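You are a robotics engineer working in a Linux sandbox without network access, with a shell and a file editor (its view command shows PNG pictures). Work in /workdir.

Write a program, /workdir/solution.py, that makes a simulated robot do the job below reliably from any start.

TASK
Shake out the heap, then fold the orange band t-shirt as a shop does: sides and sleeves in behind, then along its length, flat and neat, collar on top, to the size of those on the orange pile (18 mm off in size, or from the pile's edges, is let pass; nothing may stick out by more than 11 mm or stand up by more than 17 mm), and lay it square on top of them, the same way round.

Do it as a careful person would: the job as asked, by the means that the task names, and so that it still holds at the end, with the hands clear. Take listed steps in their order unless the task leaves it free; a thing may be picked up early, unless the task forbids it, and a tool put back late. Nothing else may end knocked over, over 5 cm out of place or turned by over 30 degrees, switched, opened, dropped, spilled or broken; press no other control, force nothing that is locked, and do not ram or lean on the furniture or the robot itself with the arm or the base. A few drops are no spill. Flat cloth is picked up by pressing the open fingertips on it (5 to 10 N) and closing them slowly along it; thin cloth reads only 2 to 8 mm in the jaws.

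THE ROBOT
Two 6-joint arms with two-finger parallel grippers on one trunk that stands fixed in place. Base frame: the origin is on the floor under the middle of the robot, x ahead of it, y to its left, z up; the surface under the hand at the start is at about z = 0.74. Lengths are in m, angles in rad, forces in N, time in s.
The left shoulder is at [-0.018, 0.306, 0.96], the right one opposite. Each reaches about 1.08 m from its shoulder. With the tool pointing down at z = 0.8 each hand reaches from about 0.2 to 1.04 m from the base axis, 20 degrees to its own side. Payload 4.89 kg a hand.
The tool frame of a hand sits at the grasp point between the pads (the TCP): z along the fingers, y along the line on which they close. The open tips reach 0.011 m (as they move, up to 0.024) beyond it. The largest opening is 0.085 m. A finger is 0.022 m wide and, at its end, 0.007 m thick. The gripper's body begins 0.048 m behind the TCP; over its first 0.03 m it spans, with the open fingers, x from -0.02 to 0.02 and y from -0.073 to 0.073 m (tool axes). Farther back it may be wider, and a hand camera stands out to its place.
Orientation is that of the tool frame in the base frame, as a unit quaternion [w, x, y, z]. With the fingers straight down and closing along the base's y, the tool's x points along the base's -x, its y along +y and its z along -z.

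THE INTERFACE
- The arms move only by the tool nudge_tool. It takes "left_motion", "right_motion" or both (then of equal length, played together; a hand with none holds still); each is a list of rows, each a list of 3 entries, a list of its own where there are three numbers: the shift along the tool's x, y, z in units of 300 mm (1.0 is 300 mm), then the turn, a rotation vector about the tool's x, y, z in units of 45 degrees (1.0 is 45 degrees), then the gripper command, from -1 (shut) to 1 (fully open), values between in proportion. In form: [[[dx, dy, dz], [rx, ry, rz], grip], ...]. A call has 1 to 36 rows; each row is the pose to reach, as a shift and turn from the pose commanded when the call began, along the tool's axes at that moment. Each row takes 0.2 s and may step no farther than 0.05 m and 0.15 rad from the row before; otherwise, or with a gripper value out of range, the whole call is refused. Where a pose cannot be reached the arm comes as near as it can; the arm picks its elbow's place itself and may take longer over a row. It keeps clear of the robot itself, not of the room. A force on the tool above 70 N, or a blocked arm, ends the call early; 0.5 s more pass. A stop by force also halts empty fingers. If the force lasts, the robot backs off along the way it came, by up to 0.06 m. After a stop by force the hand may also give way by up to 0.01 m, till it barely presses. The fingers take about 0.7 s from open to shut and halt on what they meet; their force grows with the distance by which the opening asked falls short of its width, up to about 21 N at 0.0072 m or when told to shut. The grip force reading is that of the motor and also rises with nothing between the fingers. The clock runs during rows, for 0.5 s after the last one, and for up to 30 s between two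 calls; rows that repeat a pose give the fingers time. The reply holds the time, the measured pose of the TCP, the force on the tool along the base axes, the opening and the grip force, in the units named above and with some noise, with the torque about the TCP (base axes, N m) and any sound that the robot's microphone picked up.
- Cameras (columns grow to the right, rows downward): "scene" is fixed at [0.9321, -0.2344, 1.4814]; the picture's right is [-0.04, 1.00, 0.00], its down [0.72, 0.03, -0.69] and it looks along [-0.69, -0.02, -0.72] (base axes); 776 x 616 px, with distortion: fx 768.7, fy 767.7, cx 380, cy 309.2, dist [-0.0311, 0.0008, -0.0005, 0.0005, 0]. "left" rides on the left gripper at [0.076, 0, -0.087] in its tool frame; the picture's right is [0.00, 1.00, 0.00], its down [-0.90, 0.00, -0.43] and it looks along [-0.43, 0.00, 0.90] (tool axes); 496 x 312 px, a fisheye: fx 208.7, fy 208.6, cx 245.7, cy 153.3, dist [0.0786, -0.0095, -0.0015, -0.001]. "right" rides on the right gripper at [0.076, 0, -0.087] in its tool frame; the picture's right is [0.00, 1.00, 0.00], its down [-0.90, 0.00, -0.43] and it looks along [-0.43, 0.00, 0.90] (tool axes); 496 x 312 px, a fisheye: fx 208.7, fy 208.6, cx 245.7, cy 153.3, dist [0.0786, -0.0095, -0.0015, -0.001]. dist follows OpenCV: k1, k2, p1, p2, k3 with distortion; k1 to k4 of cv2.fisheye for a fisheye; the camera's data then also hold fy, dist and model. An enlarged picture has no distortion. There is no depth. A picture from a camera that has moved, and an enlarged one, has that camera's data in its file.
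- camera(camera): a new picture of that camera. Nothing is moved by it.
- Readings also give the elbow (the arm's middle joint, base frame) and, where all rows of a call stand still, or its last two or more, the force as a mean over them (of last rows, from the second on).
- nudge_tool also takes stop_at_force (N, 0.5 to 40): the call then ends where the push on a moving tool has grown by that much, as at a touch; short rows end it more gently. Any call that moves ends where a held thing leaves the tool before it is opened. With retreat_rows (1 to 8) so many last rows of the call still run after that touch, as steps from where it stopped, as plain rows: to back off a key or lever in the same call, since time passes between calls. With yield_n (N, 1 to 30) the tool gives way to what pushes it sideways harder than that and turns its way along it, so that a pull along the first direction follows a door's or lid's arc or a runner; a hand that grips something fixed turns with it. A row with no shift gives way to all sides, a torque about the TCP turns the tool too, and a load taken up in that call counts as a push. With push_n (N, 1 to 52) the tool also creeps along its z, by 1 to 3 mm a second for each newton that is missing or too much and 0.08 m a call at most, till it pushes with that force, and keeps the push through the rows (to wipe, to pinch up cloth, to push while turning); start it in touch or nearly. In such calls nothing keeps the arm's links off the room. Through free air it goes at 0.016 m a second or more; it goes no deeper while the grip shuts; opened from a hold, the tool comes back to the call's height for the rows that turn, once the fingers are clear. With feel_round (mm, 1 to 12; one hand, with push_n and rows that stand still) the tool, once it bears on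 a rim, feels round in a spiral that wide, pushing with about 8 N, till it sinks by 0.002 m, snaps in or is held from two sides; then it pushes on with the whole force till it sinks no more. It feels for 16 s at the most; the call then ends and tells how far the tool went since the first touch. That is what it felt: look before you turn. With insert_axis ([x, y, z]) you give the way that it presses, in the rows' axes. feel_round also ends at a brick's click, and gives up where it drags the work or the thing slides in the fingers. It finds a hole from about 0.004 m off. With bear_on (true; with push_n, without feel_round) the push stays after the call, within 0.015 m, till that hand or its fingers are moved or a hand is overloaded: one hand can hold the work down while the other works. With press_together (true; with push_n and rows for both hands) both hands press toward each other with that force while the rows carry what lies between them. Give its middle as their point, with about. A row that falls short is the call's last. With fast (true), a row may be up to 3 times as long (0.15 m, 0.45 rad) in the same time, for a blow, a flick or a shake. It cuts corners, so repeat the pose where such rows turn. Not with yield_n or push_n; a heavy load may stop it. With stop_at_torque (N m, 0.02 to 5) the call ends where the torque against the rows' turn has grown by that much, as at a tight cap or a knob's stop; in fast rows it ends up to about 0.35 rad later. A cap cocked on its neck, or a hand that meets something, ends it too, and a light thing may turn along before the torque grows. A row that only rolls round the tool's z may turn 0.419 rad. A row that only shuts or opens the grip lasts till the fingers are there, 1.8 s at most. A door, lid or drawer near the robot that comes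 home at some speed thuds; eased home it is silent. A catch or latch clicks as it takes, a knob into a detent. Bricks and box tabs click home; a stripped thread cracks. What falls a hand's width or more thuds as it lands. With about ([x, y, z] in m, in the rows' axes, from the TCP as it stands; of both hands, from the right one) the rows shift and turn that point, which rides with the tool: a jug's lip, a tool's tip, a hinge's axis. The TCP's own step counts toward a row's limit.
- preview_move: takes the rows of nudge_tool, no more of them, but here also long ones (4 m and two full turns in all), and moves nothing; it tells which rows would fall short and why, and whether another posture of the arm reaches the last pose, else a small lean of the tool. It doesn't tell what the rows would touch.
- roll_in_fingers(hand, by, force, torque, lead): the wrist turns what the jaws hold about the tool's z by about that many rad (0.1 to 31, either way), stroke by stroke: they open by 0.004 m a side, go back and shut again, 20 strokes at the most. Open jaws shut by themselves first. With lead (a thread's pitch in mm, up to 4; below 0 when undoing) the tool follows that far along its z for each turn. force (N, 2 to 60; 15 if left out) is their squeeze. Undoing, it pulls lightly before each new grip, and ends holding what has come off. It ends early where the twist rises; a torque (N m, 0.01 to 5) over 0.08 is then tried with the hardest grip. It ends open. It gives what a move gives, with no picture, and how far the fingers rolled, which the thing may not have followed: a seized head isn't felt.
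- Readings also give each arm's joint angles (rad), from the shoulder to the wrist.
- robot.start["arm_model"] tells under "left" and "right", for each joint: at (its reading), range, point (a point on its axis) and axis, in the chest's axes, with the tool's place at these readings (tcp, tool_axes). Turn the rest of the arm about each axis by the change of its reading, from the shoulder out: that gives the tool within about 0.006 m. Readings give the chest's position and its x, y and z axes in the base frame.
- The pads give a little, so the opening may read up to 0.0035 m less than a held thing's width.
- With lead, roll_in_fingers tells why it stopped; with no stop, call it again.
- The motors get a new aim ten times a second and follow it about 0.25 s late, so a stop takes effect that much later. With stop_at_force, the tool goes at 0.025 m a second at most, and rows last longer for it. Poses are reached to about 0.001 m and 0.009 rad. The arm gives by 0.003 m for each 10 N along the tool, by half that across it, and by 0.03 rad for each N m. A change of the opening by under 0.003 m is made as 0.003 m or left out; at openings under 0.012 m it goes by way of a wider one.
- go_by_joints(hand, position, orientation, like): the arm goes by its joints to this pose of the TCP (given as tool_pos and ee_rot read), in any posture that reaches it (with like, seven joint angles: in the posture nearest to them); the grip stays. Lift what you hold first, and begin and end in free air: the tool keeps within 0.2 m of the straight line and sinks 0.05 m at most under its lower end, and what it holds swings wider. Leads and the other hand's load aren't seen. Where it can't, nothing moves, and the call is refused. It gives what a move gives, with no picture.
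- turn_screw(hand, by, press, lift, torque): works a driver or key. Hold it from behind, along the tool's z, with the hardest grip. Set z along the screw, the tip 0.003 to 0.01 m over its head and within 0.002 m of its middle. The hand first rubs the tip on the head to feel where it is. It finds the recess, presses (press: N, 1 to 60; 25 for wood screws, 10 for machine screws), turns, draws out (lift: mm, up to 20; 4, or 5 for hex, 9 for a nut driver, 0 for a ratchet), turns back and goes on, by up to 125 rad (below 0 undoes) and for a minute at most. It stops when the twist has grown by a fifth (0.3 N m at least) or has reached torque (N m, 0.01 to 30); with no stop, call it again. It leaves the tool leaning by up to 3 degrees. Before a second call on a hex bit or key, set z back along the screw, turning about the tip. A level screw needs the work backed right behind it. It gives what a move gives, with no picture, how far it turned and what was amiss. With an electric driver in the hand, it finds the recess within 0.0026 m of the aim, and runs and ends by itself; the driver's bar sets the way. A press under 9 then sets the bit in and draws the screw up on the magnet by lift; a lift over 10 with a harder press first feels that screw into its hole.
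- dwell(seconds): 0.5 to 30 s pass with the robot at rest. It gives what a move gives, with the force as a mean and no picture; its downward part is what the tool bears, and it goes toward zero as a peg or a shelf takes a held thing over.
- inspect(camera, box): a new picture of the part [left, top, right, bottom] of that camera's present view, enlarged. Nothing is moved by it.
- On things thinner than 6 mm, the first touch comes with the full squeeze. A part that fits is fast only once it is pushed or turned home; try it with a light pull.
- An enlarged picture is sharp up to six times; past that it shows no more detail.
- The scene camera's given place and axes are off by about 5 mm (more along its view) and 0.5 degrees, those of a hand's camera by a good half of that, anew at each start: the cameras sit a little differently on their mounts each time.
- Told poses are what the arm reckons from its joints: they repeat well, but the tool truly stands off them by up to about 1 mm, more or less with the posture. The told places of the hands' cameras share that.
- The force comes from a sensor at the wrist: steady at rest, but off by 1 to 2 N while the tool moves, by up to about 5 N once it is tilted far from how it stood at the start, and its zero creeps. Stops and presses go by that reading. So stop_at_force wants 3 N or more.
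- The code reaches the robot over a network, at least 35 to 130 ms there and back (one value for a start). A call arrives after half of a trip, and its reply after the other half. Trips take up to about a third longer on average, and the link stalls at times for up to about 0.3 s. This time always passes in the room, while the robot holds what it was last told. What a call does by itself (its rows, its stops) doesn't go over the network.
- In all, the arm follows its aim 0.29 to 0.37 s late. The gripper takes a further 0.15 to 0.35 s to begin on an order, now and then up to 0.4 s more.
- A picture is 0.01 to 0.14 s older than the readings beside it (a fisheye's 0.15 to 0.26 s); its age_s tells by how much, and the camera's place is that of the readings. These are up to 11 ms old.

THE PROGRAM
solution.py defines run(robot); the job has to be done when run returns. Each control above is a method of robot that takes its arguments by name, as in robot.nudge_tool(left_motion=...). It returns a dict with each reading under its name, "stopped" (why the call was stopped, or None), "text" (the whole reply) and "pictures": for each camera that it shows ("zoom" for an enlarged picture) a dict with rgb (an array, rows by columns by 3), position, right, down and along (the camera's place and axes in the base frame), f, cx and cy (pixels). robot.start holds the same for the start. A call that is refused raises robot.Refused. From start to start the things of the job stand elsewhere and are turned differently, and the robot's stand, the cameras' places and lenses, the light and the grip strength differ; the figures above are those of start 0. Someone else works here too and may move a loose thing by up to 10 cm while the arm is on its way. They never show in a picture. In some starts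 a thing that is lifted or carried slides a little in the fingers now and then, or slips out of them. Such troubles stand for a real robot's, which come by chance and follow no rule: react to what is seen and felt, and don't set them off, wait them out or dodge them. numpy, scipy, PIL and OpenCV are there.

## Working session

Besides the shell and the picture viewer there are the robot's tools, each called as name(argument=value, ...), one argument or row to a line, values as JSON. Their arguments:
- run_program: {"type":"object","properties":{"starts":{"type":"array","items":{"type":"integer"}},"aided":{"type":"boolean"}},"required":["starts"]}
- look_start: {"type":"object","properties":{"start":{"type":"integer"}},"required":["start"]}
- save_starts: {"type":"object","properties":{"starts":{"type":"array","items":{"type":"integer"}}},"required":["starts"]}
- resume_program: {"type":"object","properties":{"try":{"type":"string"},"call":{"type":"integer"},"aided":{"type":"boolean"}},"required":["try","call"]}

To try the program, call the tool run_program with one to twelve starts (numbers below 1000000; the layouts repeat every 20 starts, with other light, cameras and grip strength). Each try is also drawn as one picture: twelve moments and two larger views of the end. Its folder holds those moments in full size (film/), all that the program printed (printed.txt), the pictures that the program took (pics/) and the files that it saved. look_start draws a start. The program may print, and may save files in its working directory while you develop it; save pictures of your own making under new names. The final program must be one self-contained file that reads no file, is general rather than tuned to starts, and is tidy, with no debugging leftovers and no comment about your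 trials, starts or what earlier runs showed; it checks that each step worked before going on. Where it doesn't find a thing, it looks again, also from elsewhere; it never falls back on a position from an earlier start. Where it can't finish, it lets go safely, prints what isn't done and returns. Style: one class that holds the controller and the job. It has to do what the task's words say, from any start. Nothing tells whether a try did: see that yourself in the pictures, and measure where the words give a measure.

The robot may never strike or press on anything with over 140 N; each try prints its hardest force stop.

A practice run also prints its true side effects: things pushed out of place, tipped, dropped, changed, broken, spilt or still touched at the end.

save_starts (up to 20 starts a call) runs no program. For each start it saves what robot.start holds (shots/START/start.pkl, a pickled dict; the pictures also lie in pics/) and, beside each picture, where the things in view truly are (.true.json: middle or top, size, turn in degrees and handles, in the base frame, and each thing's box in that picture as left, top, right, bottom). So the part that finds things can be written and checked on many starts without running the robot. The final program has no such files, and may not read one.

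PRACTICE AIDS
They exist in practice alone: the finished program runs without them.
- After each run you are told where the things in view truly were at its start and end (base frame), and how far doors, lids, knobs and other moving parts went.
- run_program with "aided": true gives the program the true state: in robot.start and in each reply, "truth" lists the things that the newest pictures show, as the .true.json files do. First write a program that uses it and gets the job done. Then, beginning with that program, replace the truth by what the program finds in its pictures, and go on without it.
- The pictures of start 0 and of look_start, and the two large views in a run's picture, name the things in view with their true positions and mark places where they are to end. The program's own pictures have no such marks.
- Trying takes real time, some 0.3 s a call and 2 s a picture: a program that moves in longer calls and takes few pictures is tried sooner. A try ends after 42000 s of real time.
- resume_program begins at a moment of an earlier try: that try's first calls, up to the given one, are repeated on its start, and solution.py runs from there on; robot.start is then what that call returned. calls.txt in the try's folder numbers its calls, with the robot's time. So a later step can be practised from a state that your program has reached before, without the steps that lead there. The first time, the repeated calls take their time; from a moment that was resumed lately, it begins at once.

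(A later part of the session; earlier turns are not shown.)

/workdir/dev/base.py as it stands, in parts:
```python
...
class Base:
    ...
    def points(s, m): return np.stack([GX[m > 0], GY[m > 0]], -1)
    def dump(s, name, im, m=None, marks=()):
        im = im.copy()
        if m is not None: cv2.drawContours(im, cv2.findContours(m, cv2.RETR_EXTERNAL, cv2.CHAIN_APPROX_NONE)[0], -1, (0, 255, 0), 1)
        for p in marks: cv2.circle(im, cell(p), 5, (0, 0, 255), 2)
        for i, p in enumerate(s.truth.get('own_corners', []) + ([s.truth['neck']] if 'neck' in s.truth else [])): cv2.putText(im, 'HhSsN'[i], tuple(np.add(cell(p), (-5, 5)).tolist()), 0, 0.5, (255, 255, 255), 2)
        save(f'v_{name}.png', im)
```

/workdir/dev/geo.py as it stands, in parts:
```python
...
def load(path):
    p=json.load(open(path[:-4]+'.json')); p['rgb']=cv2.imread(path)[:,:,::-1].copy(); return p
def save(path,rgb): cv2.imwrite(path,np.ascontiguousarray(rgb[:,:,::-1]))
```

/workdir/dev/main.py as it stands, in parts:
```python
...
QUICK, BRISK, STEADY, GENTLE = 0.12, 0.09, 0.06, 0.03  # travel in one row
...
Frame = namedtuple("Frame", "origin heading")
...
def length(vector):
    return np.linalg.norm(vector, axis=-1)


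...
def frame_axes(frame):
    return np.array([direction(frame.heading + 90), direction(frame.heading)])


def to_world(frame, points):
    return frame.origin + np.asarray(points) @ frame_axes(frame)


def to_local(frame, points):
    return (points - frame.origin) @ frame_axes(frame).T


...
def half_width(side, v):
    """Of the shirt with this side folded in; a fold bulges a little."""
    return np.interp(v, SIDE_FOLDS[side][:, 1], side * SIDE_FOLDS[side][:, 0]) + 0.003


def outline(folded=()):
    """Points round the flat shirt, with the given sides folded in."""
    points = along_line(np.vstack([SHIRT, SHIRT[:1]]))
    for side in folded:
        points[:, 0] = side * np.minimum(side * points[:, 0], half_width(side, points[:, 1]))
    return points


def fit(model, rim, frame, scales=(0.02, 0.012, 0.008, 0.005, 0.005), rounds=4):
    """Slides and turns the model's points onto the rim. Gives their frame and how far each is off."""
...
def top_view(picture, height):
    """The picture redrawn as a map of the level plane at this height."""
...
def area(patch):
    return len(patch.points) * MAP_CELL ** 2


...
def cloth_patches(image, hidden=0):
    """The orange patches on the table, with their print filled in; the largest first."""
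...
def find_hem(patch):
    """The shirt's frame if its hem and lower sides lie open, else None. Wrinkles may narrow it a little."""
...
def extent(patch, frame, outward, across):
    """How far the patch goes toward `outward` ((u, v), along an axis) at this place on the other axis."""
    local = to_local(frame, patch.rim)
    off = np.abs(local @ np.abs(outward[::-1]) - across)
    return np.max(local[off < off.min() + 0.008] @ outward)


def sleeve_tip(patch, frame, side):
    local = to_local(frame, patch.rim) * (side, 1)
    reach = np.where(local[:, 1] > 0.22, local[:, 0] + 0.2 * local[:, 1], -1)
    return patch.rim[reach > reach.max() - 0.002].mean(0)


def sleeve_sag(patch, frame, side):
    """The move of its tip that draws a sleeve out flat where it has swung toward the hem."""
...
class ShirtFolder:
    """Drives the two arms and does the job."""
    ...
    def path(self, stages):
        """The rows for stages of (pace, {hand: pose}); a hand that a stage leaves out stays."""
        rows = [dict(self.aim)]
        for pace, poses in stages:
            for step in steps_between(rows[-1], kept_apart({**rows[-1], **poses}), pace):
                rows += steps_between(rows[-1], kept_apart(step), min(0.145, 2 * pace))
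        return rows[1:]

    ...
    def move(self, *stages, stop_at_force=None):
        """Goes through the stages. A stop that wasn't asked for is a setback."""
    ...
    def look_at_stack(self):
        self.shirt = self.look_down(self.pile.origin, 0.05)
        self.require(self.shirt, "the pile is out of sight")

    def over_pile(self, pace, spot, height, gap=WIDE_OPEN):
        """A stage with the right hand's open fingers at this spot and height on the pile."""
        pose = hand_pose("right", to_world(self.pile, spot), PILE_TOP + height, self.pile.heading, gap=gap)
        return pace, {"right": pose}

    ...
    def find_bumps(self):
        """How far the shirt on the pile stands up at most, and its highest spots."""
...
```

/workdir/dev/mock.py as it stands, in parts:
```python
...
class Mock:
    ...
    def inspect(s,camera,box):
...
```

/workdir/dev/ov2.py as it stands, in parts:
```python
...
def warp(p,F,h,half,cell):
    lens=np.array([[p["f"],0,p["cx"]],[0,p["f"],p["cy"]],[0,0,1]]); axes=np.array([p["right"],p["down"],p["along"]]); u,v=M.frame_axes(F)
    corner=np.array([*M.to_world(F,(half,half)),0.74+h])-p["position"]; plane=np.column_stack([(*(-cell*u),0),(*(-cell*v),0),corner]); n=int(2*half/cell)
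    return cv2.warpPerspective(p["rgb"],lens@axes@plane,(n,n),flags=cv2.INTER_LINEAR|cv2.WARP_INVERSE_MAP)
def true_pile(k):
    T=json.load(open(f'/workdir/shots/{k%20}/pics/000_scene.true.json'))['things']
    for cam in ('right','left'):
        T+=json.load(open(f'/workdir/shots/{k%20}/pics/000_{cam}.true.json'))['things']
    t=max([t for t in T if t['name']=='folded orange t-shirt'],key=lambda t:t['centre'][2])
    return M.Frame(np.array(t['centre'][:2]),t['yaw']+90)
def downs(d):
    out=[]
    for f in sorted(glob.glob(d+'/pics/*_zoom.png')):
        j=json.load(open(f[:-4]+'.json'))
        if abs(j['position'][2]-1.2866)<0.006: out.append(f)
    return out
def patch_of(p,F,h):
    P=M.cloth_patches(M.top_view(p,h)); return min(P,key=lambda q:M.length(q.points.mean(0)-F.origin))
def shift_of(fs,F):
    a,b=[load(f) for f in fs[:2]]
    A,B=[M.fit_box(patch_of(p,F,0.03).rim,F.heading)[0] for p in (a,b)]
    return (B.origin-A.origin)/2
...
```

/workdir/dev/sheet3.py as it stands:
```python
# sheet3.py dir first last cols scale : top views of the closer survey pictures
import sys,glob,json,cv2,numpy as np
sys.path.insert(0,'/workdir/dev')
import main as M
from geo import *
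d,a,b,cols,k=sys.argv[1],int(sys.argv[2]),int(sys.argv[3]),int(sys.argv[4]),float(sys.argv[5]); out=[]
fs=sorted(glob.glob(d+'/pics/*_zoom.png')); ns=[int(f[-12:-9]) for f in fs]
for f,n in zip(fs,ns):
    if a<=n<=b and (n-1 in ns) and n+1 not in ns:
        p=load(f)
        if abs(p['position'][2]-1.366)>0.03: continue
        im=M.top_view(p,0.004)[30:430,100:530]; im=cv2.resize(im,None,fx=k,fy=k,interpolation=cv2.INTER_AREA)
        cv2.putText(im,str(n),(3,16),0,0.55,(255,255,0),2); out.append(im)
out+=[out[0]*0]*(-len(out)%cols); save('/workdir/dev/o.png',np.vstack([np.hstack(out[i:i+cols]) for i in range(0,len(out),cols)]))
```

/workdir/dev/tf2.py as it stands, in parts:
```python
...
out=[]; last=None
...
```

View /workdir/dev/o1.png

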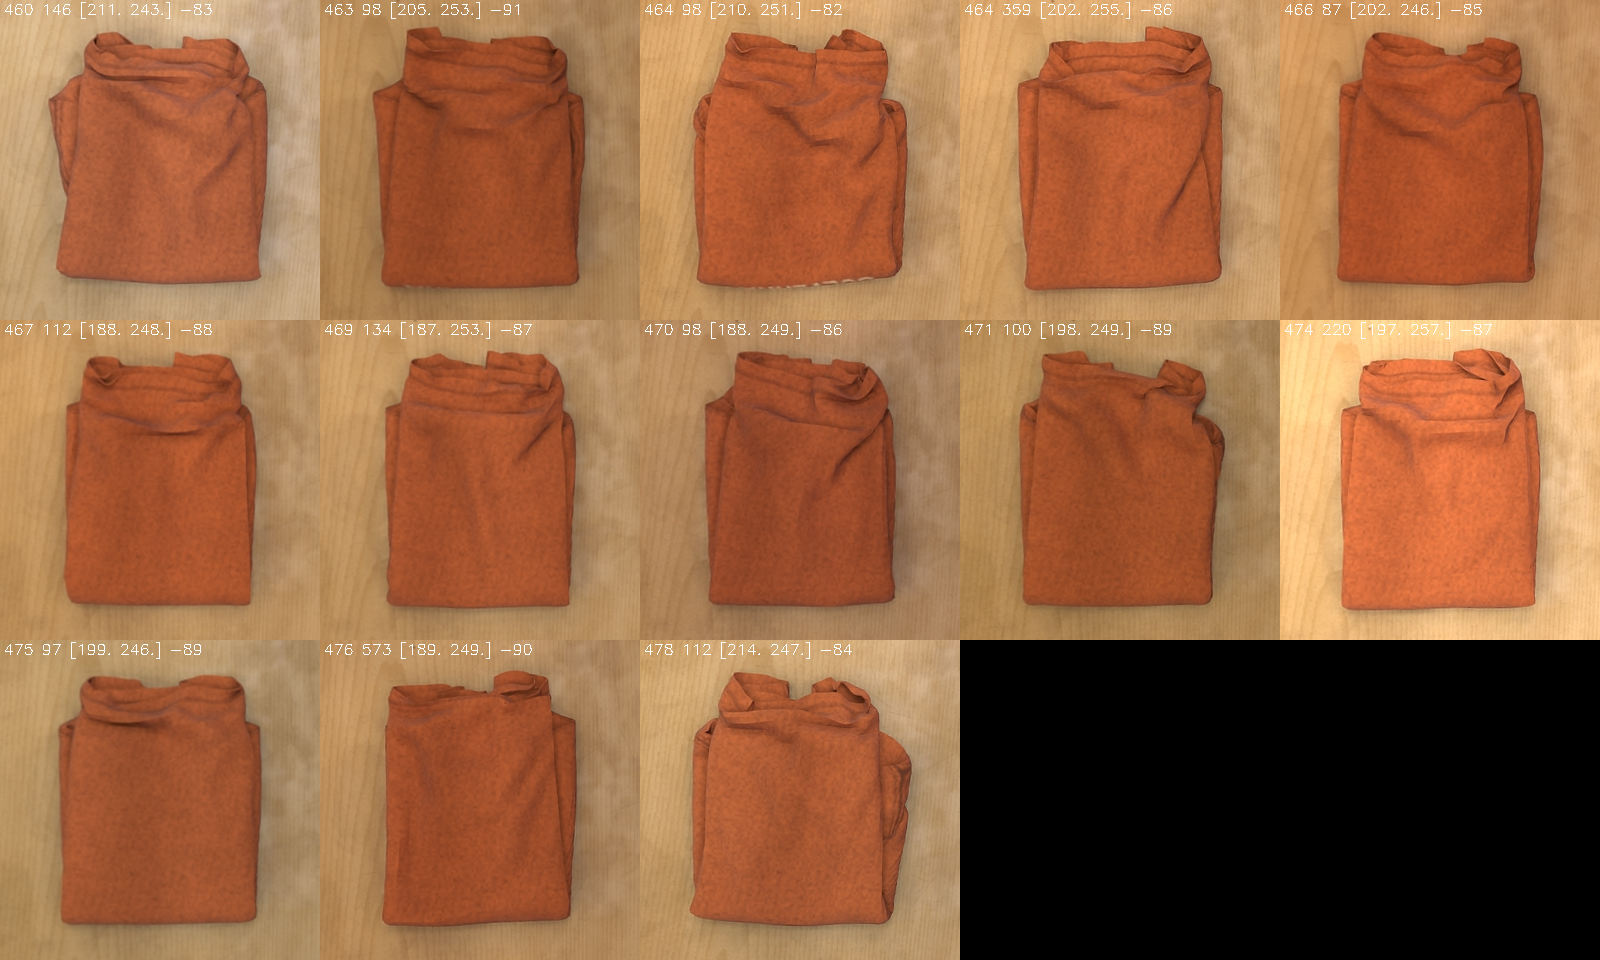

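```bash
cd /workdir && python3 dev/sheet3.py runs/020_start476 60 560 8 0.46 && cp dev/o.png dev/o1.png && python3 dev/ov2.py 020 6 0.0012 all 467 474 469 476 464 | awk '{print}' 
```

```text
464 101 hd 11 ext [-102. -113.] [101. 114.] box [-1.  1.] -0.2 [201. 224.]
464 113 hd 11 ext [-116. -116.] [105. 135.] box [-4.  7.] -1.4 [218. 239.]
464 121 hd 11 ext [-118. -118.] [105. 137.] box [-4.  5.] -1.7 [219. 239.]
464 125 hd 11 ext [-115. -118.] [106. 137.] box [-4.  5.] -1.0 [218. 240.]
464 159 hd 11 ext [-116. -118.] [109. 137.] box [-3.  5.] -1.1 [222. 240.]
464 362 hd 11 ext [-101. -115.] [103. 113.] box [ 1. -1.] -0.4 [200. 224.]
464 371 hd 11 ext [-110. -119.] [108. 129.] box [3. 3.] -2.7 [213. 237.]
464 378 hd 11 ext [-112. -125.] [107. 129.] box [2. 1.] -3.4 [213. 240.]
464 394 hd 11 ext [-112. -125.] [107. 129.] box [2. 1.] -3.4 [213. 240.]
467 115 hd 4 ext [-100. -111.] [ 99. 113.] box [-0.  1.] -0.2 [197. 220.]
467 126 hd 4 ext [ -98. -113.] [101. 131.] box [1. 7.] -0.9 [197. 233.]
467 134 hd 4 ext [ -98. -116.] [101. 132.] box [2. 6.] -1.0 [197. 239.]
467 167 hd 4 ext [ -99. -117.] [101. 131.] box [1. 5.] -1.4 [197. 239.]
469 137 hd -6 ext [-102. -111.] [ 98. 113.] box [-2.  1.] -0.2 [197. 221.]
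469 148 hd -6 ext [-101. -117.] [104. 113.] box [ 0. -2.] 1.1 [202. 229.]
469 156 hd -6 ext [-102. -123.] [106. 113.] box [ 1. -4.] 0.9 [204. 234.]
469 181 hd -6 ext [-101. -125.] [109. 113.] box [ 3. -5.] 0.6 [207. 235.]
474 223 hd -7 ext [-103. -112.] [ 99. 115.] box [-2.  2.] -0.5 [200. 223.]
474 233 hd -7 ext [-103. -115.] [119. 133.] box [4. 6.] 4.6 [217. 244.]
474 237 hd -7 ext [-103. -115.] [114. 136.] box [1. 9.] 6.1 [212. 253.]
474 244 hd -7 ext [-103. -118.] [115. 136.] box [3. 6.] 4.6 [214. 254.]
474 248 hd -7 ext [-103. -119.] [112. 136.] box [2. 6.] 2.8 [210. 251.]
474 273 hd -7 ext [-103. -119.] [112. 136.] box [2. 6.] 3.4 [211. 253.]
476 576 hd -5 ext [-103. -113.] [ 99. 114.] box [-1.  1.] -0.3 [200. 223.]
476 586 hd -5 ext [ -98. -115.] [105. 132.] box [3. 4.] 0.5 [200. 237.]
476 590 hd -5 ext [ -98. -116.] [105. 132.] box [2. 4.] 0.5 [200. 238.]
476 596 hd -5 ext [ -98. -120.] [105. 134.] box [3. 2.] 0.2 [200. 241.]
476 620 hd -5 ext [ -98. -120.] [105. 128.] box [3. 2.] 0.2 [200. 241.]
```

View /workdir/dev/o1.png

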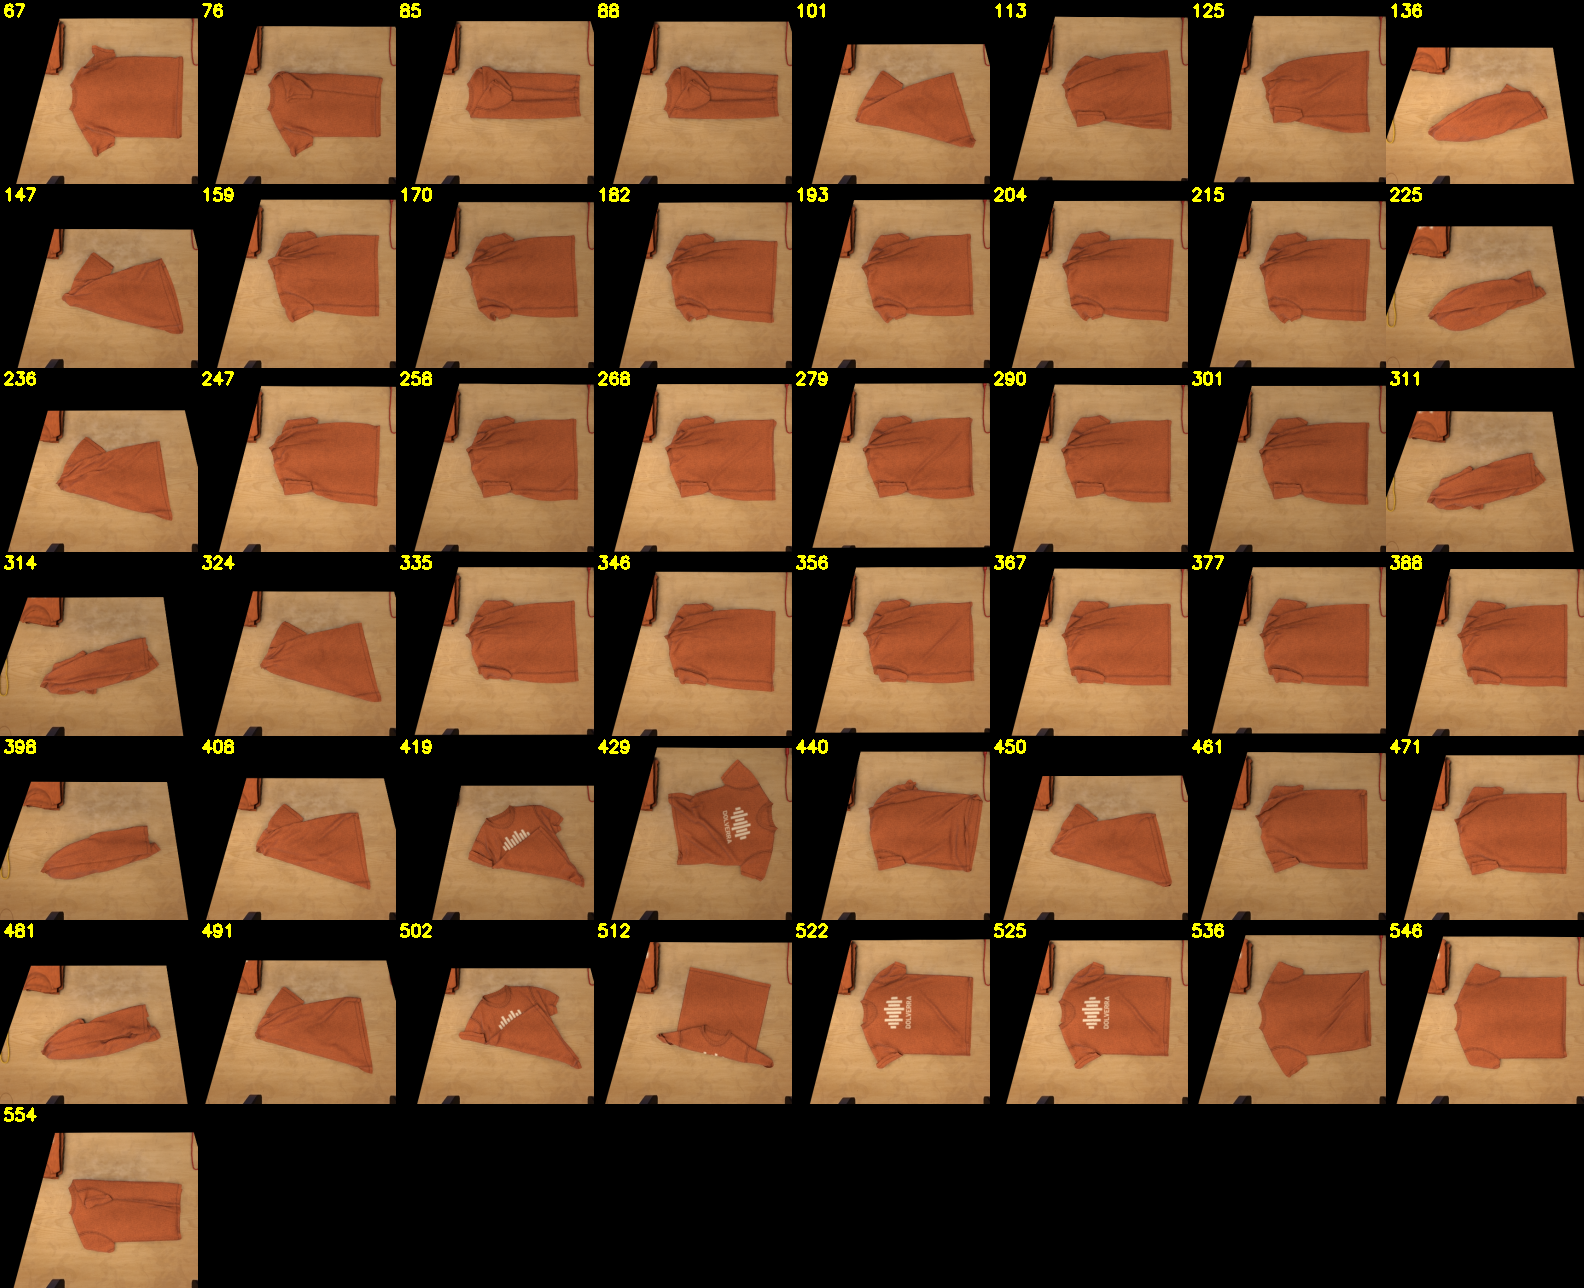

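View /workdir/dev/o.png

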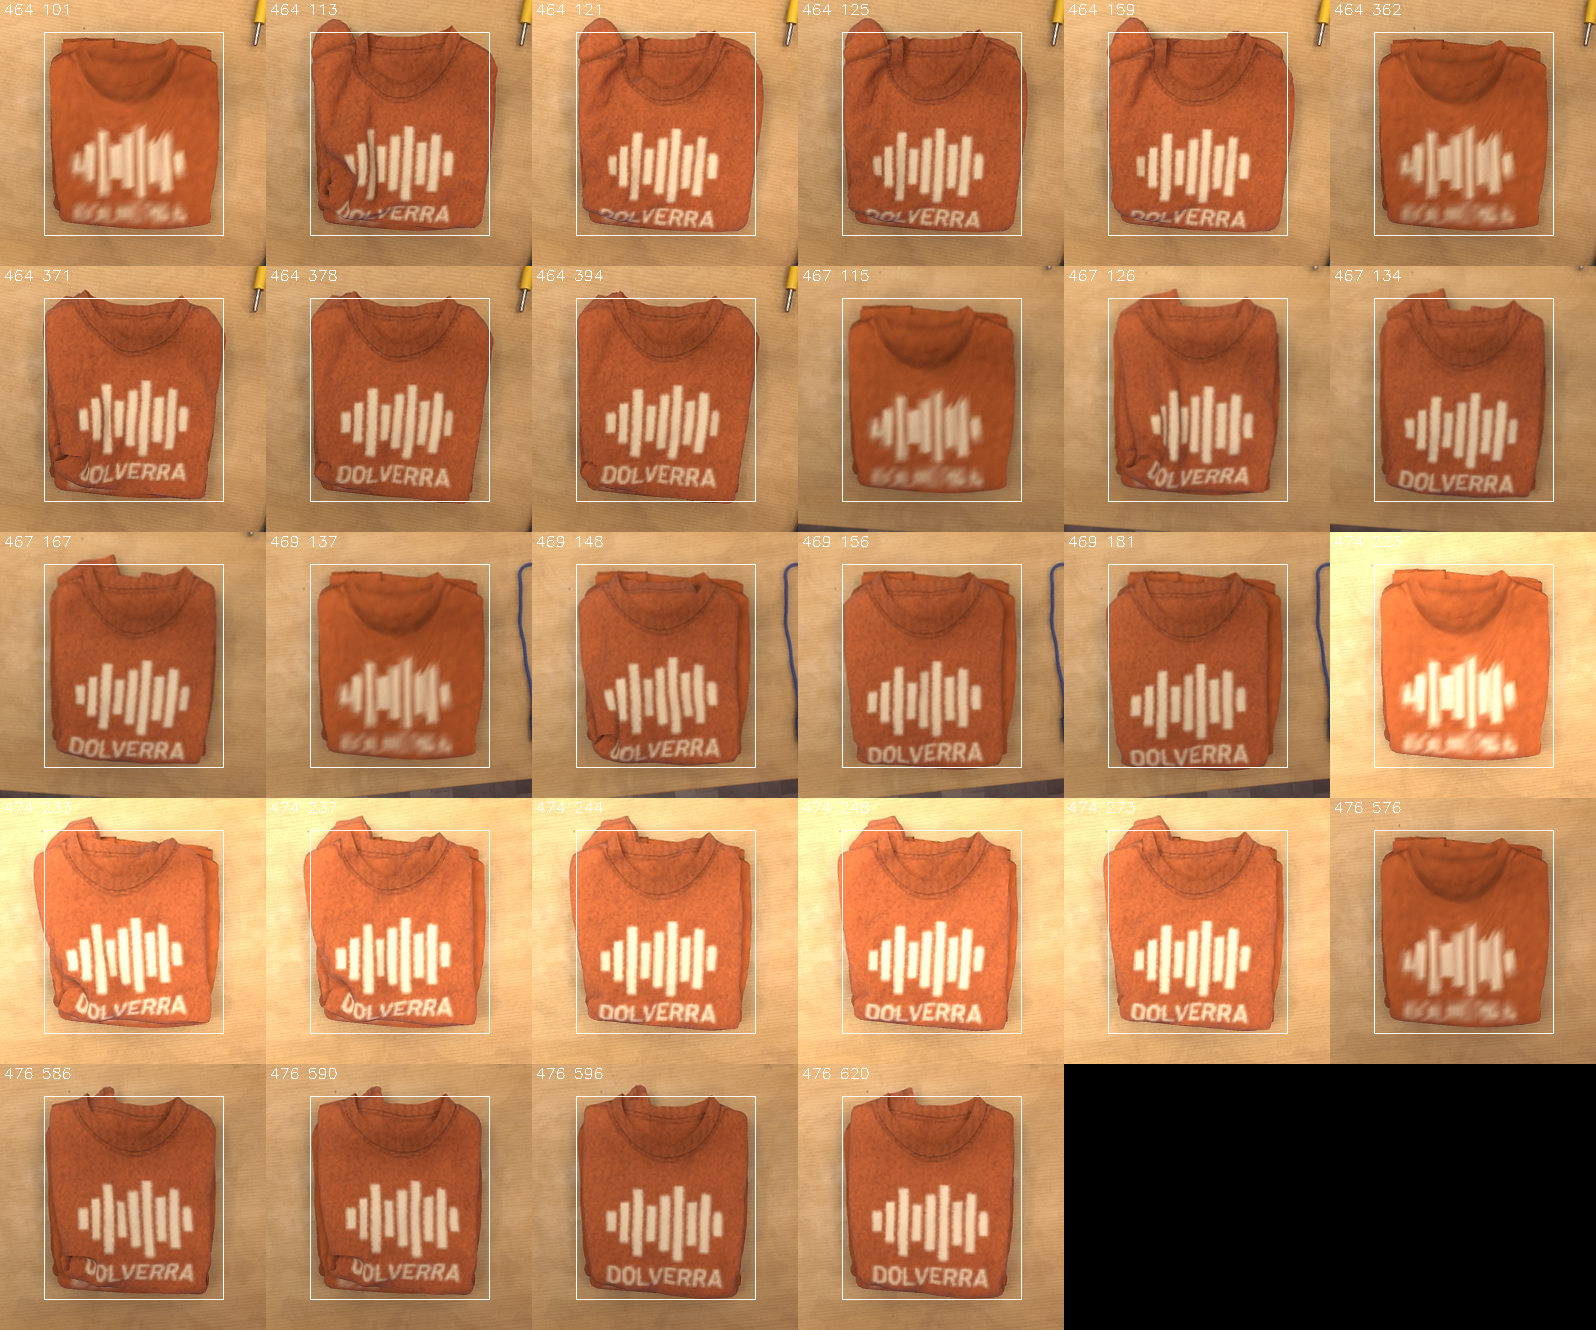

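```bash
cd /workdir && cat > dev/t38.py <<'EOF'
# fold width against sleeve sag
import sys,glob,json,cv2,numpy as np,pickle
sys.path.insert(0,'/workdir/dev')
import main as M
from ov2 import *
np.set_printoptions(linewidth=200,suppress=True)
def one(d):
    k=int(d[-3:]); run=d.split('/')[-1][:3]; fs=sorted(glob.glob(d+'/pics/*_zoom.png')); ns=[int(f[-12:-9]) for f in fs]; S=[]; out=[]
    M.SIDE_FOLDS={-1: np.array([(-0.085, 0.0), (-0.097, 0.48)]), 1: np.array([(0.08, 0.0), (0.0975, 0.48)])} if run=='019' else {-1: np.array([(-0.086, 0.0), (-0.0995, 0.48)]), 1: np.array([(0.082, 0.0), (0.1, 0.48)])}
    for f,n in zip(fs,ns):
        if n+1 not in ns:
            p=load(f)
            if abs(p['position'][2]-1.366)>0.03: continue
            P=M.cloth_patches(M.top_view(p,0.006))
            if P: S.append((n,min(P,key=lambda q:M.length(q.points.mean(0)-(0.68,-0.25)))))
    for i in range(len(S)-2):
        a=[M.area(q) for _,q in S[i:i+3]]
        if a[0]>0.15 and 0.12<a[1]<0.14 and 0.078<a[2]<0.099:
            F=M.find_hem(S[i][1])
            if F is None: continue
            q0,q1,q2=[q for _,q in S[i:i+3]]
            F0,_=M.fit(M.outline(()),q0.rim,F); F1,_=M.fit(M.outline((-1,)),q1.rim,F0)
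            e=lambda q,G,s,vs=(0.3,0.35,0.4):1000*np.mean([M.extent(q,G,(s,0),v) for v in vs])
            tip=lambda q,G,s:1000*M.to_local(G,M.sleeve_tip(q,G,s))*(s,1)
            sag=lambda q,G,s:1000*(M.frame_axes(G)@M.sleeve_sag(q,G,s))*(s,1)
            plan=[1000*M.half_width(s,0.35) for s in (-1,1)]
            out.append([k,*tip(q0,F0,-1),*sag(q0,F0,-1),e(q1,F0,-1)-plan[0],e(q1,F1,-1)-plan[0],*tip(q1,F1,1),*sag(q1,F1,1),e(q2,F1,-1)-plan[0],e(q2,F1,1)-plan[1],e(q2,F1,-1)+e(q2,F1,1)-sum(plan)])
    return out
import multiprocessing as mp
with mp.Pool(2) as p: R=np.array(sum(p.map(one,sorted(glob.glob('/workdir/runs/019_start*')+glob.glob('/workdir/runs/020_start*'))),[]))
pickle.dump(R,open('/workdir/dev/t38.pkl','wb'))
print('k tipN(u,v) sagN(u,v) near(F0) near(F1) tipF(u,v) sagF(u,v) near2 far2 total')
print(np.round(R[np.argsort(R[:,-1])]).astype(int))
print(np.round(np.corrcoef(R[:,1:].T)[-1],2))
EOF
python3 dev/t38.py; tail -22 runs/020_start467/calls.txt; tail -5 runs/020_start474/calls.txt
```

```text
k tipN(u,v) sagN(u,v) near(F0) near(F1) tipF(u,v) sagF(u,v) near2 far2 total
[[452 207 368   0   0  -7  -2 259 366   0   0  -6 -10 -16]
 [440 217 315   0   0  -5  -1 209 346   0   0  -6  -9 -14]
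 [453 287 545   0   0  -2  -1 215 383   0   0  -8  -6 -14]
 [441 201 389   0   0  -9  -1 200 395   0   0  -8  -5 -14]
 [467 258 368   0   0  -9  -3 197 389   0   0 -11  -1 -12]
 [476 233 385   0   0  -6  -1 204 385   0   0  -2  -9 -12]
 [470 241 360   0   0   0   0 210 377   0   0  -6  -5 -11]
 [474 259 371   0   0  -6  -1 202 390   0   0  -6  -4 -10]
 [440 252 367   0   0  -2   0 208 365   0   0  -2  -4  -7]
 [442 232 340   0   0   1  -2 222 331   0   0  -3  -3  -6]
 [446 239 365   4   6  -4  -2 253 370   0   0  -1  -4  -5]
 [452 224 368   8  12  -6  -2 253 361   4   7   4  -9  -5]
 [441 226 391   0   0   6   0 246 328  23  34   1  -6  -5]
 [475 252 371   0   0  -2  -1 245 355  10  16  -2  -2  -4]
 [471 237 378   0   0  -5  -5 248 350  10  16   6 -10  -4]
 [454 211 394   0   0  -2  -1 207 404   0   0 -10   7  -3]
 [445 256 369   0   0  -4  -1 217 387   0   0  -6   3  -2]
 [474 258 365   0   0  -1  -1 265 369   0   0  -3   1  -2]
 [454 249 371   0   0  -2  -2 264 361   0   0  -1   0  -1]
 [453 331 540   0   0  -5  -2 209 405   0   0  -8   8   0]
 [448 229 357  13  19   2   0 240 353  12  18   7  -6   1]
 [466 257 367   0   0   1  -1 242 340  11  17  -2   3   1]
 [449 253 376   0   0  -6  -2 255 371   0   0  -1   3   2]
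 [463 251 366   0   0  -2   0 261 372   0   0  10  -7   3]
 [464 222 389   0   0  -2   0 223 404   0   0  -2   5   3]
 [457 223 343  23  33  -2  -1 257 358   5   9   9  -5   4]
 [460 215 393   0   0  -3   0 214 360  16  24   1   3   4]
 [459 243 376   0   0   1  -1 252 375   0   0   5   0   5]
 [478 220 362  16  24 -12  -1 200 378  12  18   2   5   7]
 [464 249 368   3   5  -3  -1 216 371  10  16  -1  10   9]
 [476 218 385   2   4   2  -2 265 366   0   0  14   1  15]]
[-0.   -0.06  0.34  0.35  0.3   0.19  0.36 -0.06  0.31  0.31  0.69  0.61  1.  ]
115 232.7 s dwell
116 232.8 s inspect
117 234.5 s nudge_tool
118 235.5 s dwell
119 235.6 s inspect
120 240.6 s nudge_tool
121 242.3 s nudge_tool
122 243.4 s dwell
123 243.5 s inspect
124 245.2 s nudge_tool
125 246.2 s dwell
126 246.3 s inspect
127 249.1 s nudge_tool
128 251.3 s nudge_tool
129 252.3 s dwell
130 252.4 s inspect
131 254.3 s nudge_tool
132 255.4 s dwell
133 255.4 s inspect
134 256.9 s nudge_tool
135 257.9 s dwell
136 258.0 s inspect
229 442.5 s dwell
230 442.6 s inspect
231 444.1 s nudge_tool
232 445.1 s dwell
233 445.2 s inspect
```

```bash
cd /workdir && python3 - <<'EOF'
import sys; sys.path.insert(0,'dev')
from ov2 import *
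for k in (467,474):
    d=f'/workdir/runs/020_start{k}'; F=true_pile(k); print(k,F,shift_of(downs(d),F))
EOF
cat > dev/mk_tuck.py <<'EOF'
import sys
src=open('/workdir/dev/main.py').read().rsplit('def run(robot):',1)[0]
open('/workdir/solution.py','w').write(src+open('/workdir/dev/tuck_body.py').read())
EOF
cat > dev/tuck_body.py <<'EOF'
def run(robot):
    f = ShirtFolder(robot)
    y = robot.start["right_tool_pos"][1]
    f.pile = Frame(np.array([0.438, -0.637]), 4.0) if y > -0.65 else Frame(np.array([0.458, -0.663]), -7.0)
    f.pile_size = np.array([0.206, 0.23])
    def report():
        f.look_at_stack()
        u, v = to_local(f.pile, f.shirt.rim).T
        print("top", [int(1000 * v[np.abs(u - a) < 0.006].max()) for a in np.arange(0.08, -0.085, -0.01)], int(1000 * v.min()))
        return u, v
    u, v = report()
    tip = v > v.max() - 0.008
    at, top = u[tip].mean(), v.max()
    print(at, top)
    G = 0.022
    f.move(*[f.over_pile(pace, (at, face + 0.011), height, G) for pace, face, height in (
        (QUICK, top + 0.015, 0.07), (QUICK, top + 0.015, 0.07), (GENTLE, top + 0.015, -0.01), (GENTLE, top + 0.015, -0.01),
        (0.006, 0.126, -0.01), (0.006, 0.122, 0.002), (0.006, 0.108, 0.002), (0.006, 0.108, 0.002))])
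    print(f.reading["right_wrist_force"])
    robot.inspect(camera="right", box=[150, 100, 346, 311])
    f.move(*[f.over_pile(pace, (at, face + 0.011), height, G) for pace, face, height in (
        (0.01, top + 0.01, 0.002), (0.01, top + 0.01, 0.002), (GENTLE, top + 0.01, 0.07))])
    report()
    print(f.find_bumps())
EOF
python3 dev/mk_tuck.py
```

```text
467 Frame(origin=array([ 0.44 , -0.639]), heading=4.0) [0.00049925 0.00123002]
474 Frame(origin=array([ 0.459, -0.664]), heading=-7.0) [ 0.00052362 -0.00215509]
```

resume_program(
  try="020_start467",
  call=135,
)

```text
start 467: the program ran to its end; ended at 275 s after 15 calls; force stops 0; side effects: none; picture: runs/021_start467/film.png
truly, at the start (base frame, m): orange band t-shirt middle [0.502, -0.35, 0.775], its own corners (two of the hem, then the upper outer ends) [[0.582, -0.354, 0.742], [0.506, -0.373, 0.741], [0.485, -0.252, 0.741], [0.562, -0.423, 0.743]], the middle of its top edge [0.41, -0.297, 0.741], 17% lying open; folded orange t-shirt middle [0.44, -0.639, 0.771], turned -86.0 degrees; red patch lead middle [0.45, 0.046, 0.743]; folded orange t-shirt middle [0.451, -0.631, 0.75], turned -88.0 degrees; red patch plug middle [0.317, 0.031, 0.747], turned -100.0 degrees; red patch plug middle [0.317, 0.059, 0.747], turned -134.0 degrees
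truly, at the end (base frame, m): orange band t-shirt middle [0.432, -0.641, 0.793], its own corners (two of the hem, then the upper outer ends) [[0.561, -0.603, 0.787], [0.554, -0.652, 0.788], [0.459, -0.702, 0.795], [0.447, -0.694, 0.801]], the middle of its top edge [0.544, -0.636, 0.799], 24% lying open; folded orange t-shirt middle [0.438, -0.637, 0.771], turned -86.0 degrees; folded orange t-shirt middle [0.448, -0.63, 0.75], turned -89.0 degrees; red patch lead middle [0.45, 0.046, 0.743]; blue patch lead middle [0.451, -0.865, 0.743]; red patch plug middle [0.317, 0.059, 0.747], turned -134.0 degrees; yellow patch plug middle [0.657, -0.781, 0.747], turned -101.0 degrees; red patch plug middle [0.317, 0.031, 0.747], turned -100.0 degrees; yellow patch plug middle [0.657, -0.809, 0.747], turned -167.0 degrees; blue patch plug middle [0.317, -0.851, 0.747], turned -116.0 degrees; green patch plug middle [0.657, -0.846, 0.747], turned -127.0 degrees; blue patch plug middle [0.317, -0.879, 0.747], turned -100.0 degrees; green patch plug middle [0.657, -0.874, 0.747], turned -100.0 degrees; yellow patch lead middle [0.791, -0.794, 0.743]
top [113, 120, 126, 127, 128, 132, 132, 117, 108, 111, 111, 110, 109, 112, 117, 117, 109] -115
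0.0391952226825214 0.13212480311482158
[1.5, 0.7, 0.0]
top [113, 116, 118, 125, 127, 124, 118, 111, 108, 111, 113, 110, 111, 112, 117, 117, 109] -115
(np.float32(0.0075), [array([-0.04461136, -0.0071293 ]), array([-0.02248349,  0.02048152]), array([-0.05895385,  0.0259508 ])])
```

```bash
cd /workdir && cat > dev/t39.py <<'EOF'
import sys,glob,json,cv2,numpy as np
sys.path.insert(0,'/workdir/dev')
from ov2 import *
out=[]
for d in sys.argv[1:]:
    F=true_pile(int(d[-3:]))
    for f in sorted(glob.glob(f'/workdir/runs/{d}/pics/*_zoom.png')):
        p=load(f); z=p['position'][2]
        if z>1.0: im=warp(p,F._replace(origin=M.to_world(F,(0,0.07))),0.05,0.12,0.0006)
        else: im=cv2.resize(p['rgb'],(400,400))
        cv2.putText(im,f'{d[:3]} {f[-12:-9]}',(3,14),0,0.5,(255,255,255),1); out.append(cv2.resize(im,(400,400)))
cols=min(len(out),4); out+=[out[0]*0]*(-len(out)%cols)
save('/workdir/dev/o.png',np.vstack([np.hstack(out[i:i+cols]) for i in range(0,len(out),cols)]))
EOF
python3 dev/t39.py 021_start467
```

```text
(no output)
```

View /workdir/dev/o.png

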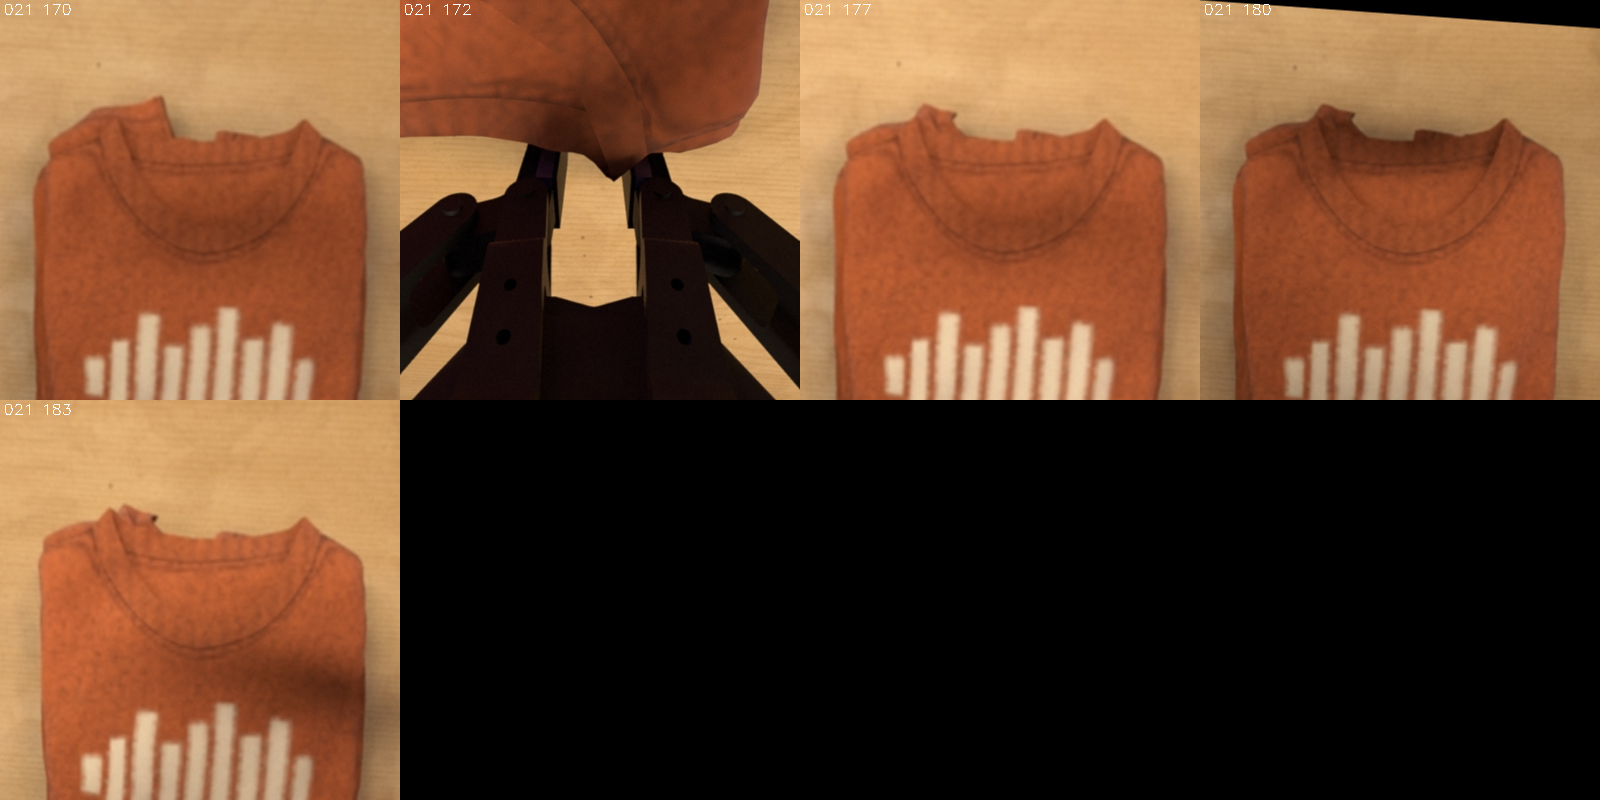

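```bash
cd /workdir && cat > dev/t40.py <<'EOF'
import sys,glob,json,cv2,numpy as np
sys.path.insert(0,'/workdir/dev')
from ov2 import *
def one(d):
    k=int(d[-3:]); F=true_pile(k); fs=downs(d); e=shift_of(fs,F); s=''
    def pic(f):
        p=load(f); p['position']=np.array(p['position'])+(*e,0); return p
    edge=None
    for f in fs[2:]:
        p=pic(f); q=patch_of(p,F,0.05); u,v=M.to_local(F,q.rim).T; pu,pv=M.to_local(F,q.printed).T
        pv=pv[pv<0.06]
        s+=f" {f[-12:-9]}:{1000*v[u>0].max():.0f}/{1000*v[u<0].max():.0f}|{1000*np.percentile(pv,99)+110:.0f}"
    q=patch_of(pic(fs[2]),F,0.03)
    return f"{d[-12:-9]} {k} pile {1000*M.to_local(F,q.rim)[:,1].max():.0f}"+s
import multiprocessing as mp
with mp.Pool(2) as p: print('\n'.join(p.map(one,sorted(glob.glob('/workdir/runs/019_start*')+glob.glob('/workdir/runs/020_start*')+glob.glob('/workdir/runs/018_start*')))))
EOF
python3 dev/t40.py
```

```text
018 420 pile 118 099:114/112|110 110:120/118|116 118:122/116|112 144:120/114|112 247:112/108|106 257:112/108|106 267:112/108|106 461:112/108|106 469:126/110|106 476:126/112|101 507:130/114|104
018 423 pile 119 100:115/113|110 111:125/130|123 119:124/127|116 135:124/127|115
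018 424 pile 116 124:111/109|109 134:125/117|116 142:122/111|109 175:126/114|110
018 426 pile 115 100:110/109|108 110:111/108|109 118:109/108|101 152:112/109|102 245:108/109|106 254:111/111|103 261:108/107|93 293:112/111|92
018 428 pile 116 099:112/109|109 110:116/112|116 118:115/111|110 151:113/111|109
018 429 pile 118 134:113/110|110 143:131/110|116 151:131/108|110 183:133/110|111 275:114/110|111 284:112/113|116 290:117/116|111 322:117/114|111
018 430 pile 116 099:111/109|111 109:117/124|125 117:121/124|117 151:121/124|116
018 431 pile 117 099:113/109|109 110:133/111|105 118:127/107|99 151:129/107|101
018 434 pile 116 254:112/109|109 263:114/109|116 270:111/108|105 294:112/108|105 394:110/107|107 402:110/103|108 409:108/103|101 440:110/105|102
018 435 pile 119 098:114/112|111 109:133/126|104 116:134/125|97 132:135/126|97
018 437 pile 115 088:111/107|107 099:130/110|105 107:123/106|96 117:125/107|98
018 438 pile 115 119:112/109|108 130:115/109|99 136:114/108|91 154:115/109|91
019 440 pile 118 213:112/110|112 225:112/110|110 232:112/110|104 249:112/110|104
019 441 pile 118 204:114/110|111 214:120/113|121 221:118/114|115 245:116/116|113
019 442 pile 116 115:112/110|110 127:118/120|118 134:114/114|108 168:114/112|106
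019 445 pile 119 114:115/113|112 125:116/117|122 129:117/120|124 137:119/120|119 141:119/119|120 151:119/119|120
019 446 pile 115 102:111/108|110 114:111/108|113 122:111/108|107 131:111/109|107
019 448 pile 118 089:114/112|111 101:123/116|125 106:122/118|124 114:121/121|117 131:120/121|117
019 449 pile 118 101:114/112|110 113:114/112|112 121:114/112|101 130:113/112|101
019 452 pile 116 287:112/108|110 297:123/117|118 301:124/116|119 308:121/112|114 324:121/112|113
019 453 pile 120 303:115/111|111 312:114/126|115 319:114/121|107 350:114/120|103
019 454 pile 119 171:115/113|112 182:117/113|122 186:121/113|122 191:123/113|124 199:120/113|118 203:121/114|118 208:122/120|119 226:121/118|117 327:113/113|112 337:117/111|113 344:114/111|109 348:114/111|109 364:113/111|107
019 457 pile 119 090:114/111|110 102:119/111|123 107:123/116|123 114:118/112|116 119:119/113|116 152:118/114|116
019 459 pile 118 103:113/109|110 114:121/114|122 122:122/114|116 132:124/114|117
020 460 pile 118 149:112/110|110 162:112/116|122 167:116/120|123 171:118/122|122 178:118/120|116 183:118/120|116 200:118/120|116
020 463 pile 118 101:114/112|110 113:132/125|118 117:130/127|119 125:126/123|115 129:125/124|115 163:126/126|114
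020 464 pile 119 101:114/113|111 113:135/126|113 121:137/122|110 125:137/124|111 159:137/122|109 362:113/110|109 371:129/123|127 378:129/123|122 394:129/123|121
020 466 pile 116 090:112/111|110 102:112/110|114 107:111/112|115 115:111/110|107 119:111/109|107 153:111/109|103
020 467 pile 117 115:113/111|112 126:131/120|120 134:132/116|112 167:131/116|111
020 469 pile 118 137:113/110|110 148:113/110|113 156:113/110|108 181:113/110|105
020 470 pile 119 102:115/111|112 113:117/111|113 121:115/111|103 138:115/111|101
020 471 pile 117 104:113/109|109 117:113/109|109 125:113/109|104 158:113/109|101
020 474 pile 120 223:115/113|113 233:133/111|120 237:136/115|120 244:136/116|116 248:136/116|116 273:136/117|117
020 475 pile 117 101:113/110|111 112:129/126|126 120:128/126|122 124:127/126|122 134:126/126|122
020 476 pile 118 576:114/110|110 586:132/119|125 590:132/121|124 596:134/121|119 620:128/121|119
020 478 pile 118 115:114/111|111 127:119/126|123 134:120/126|115 160:117/124|111
```

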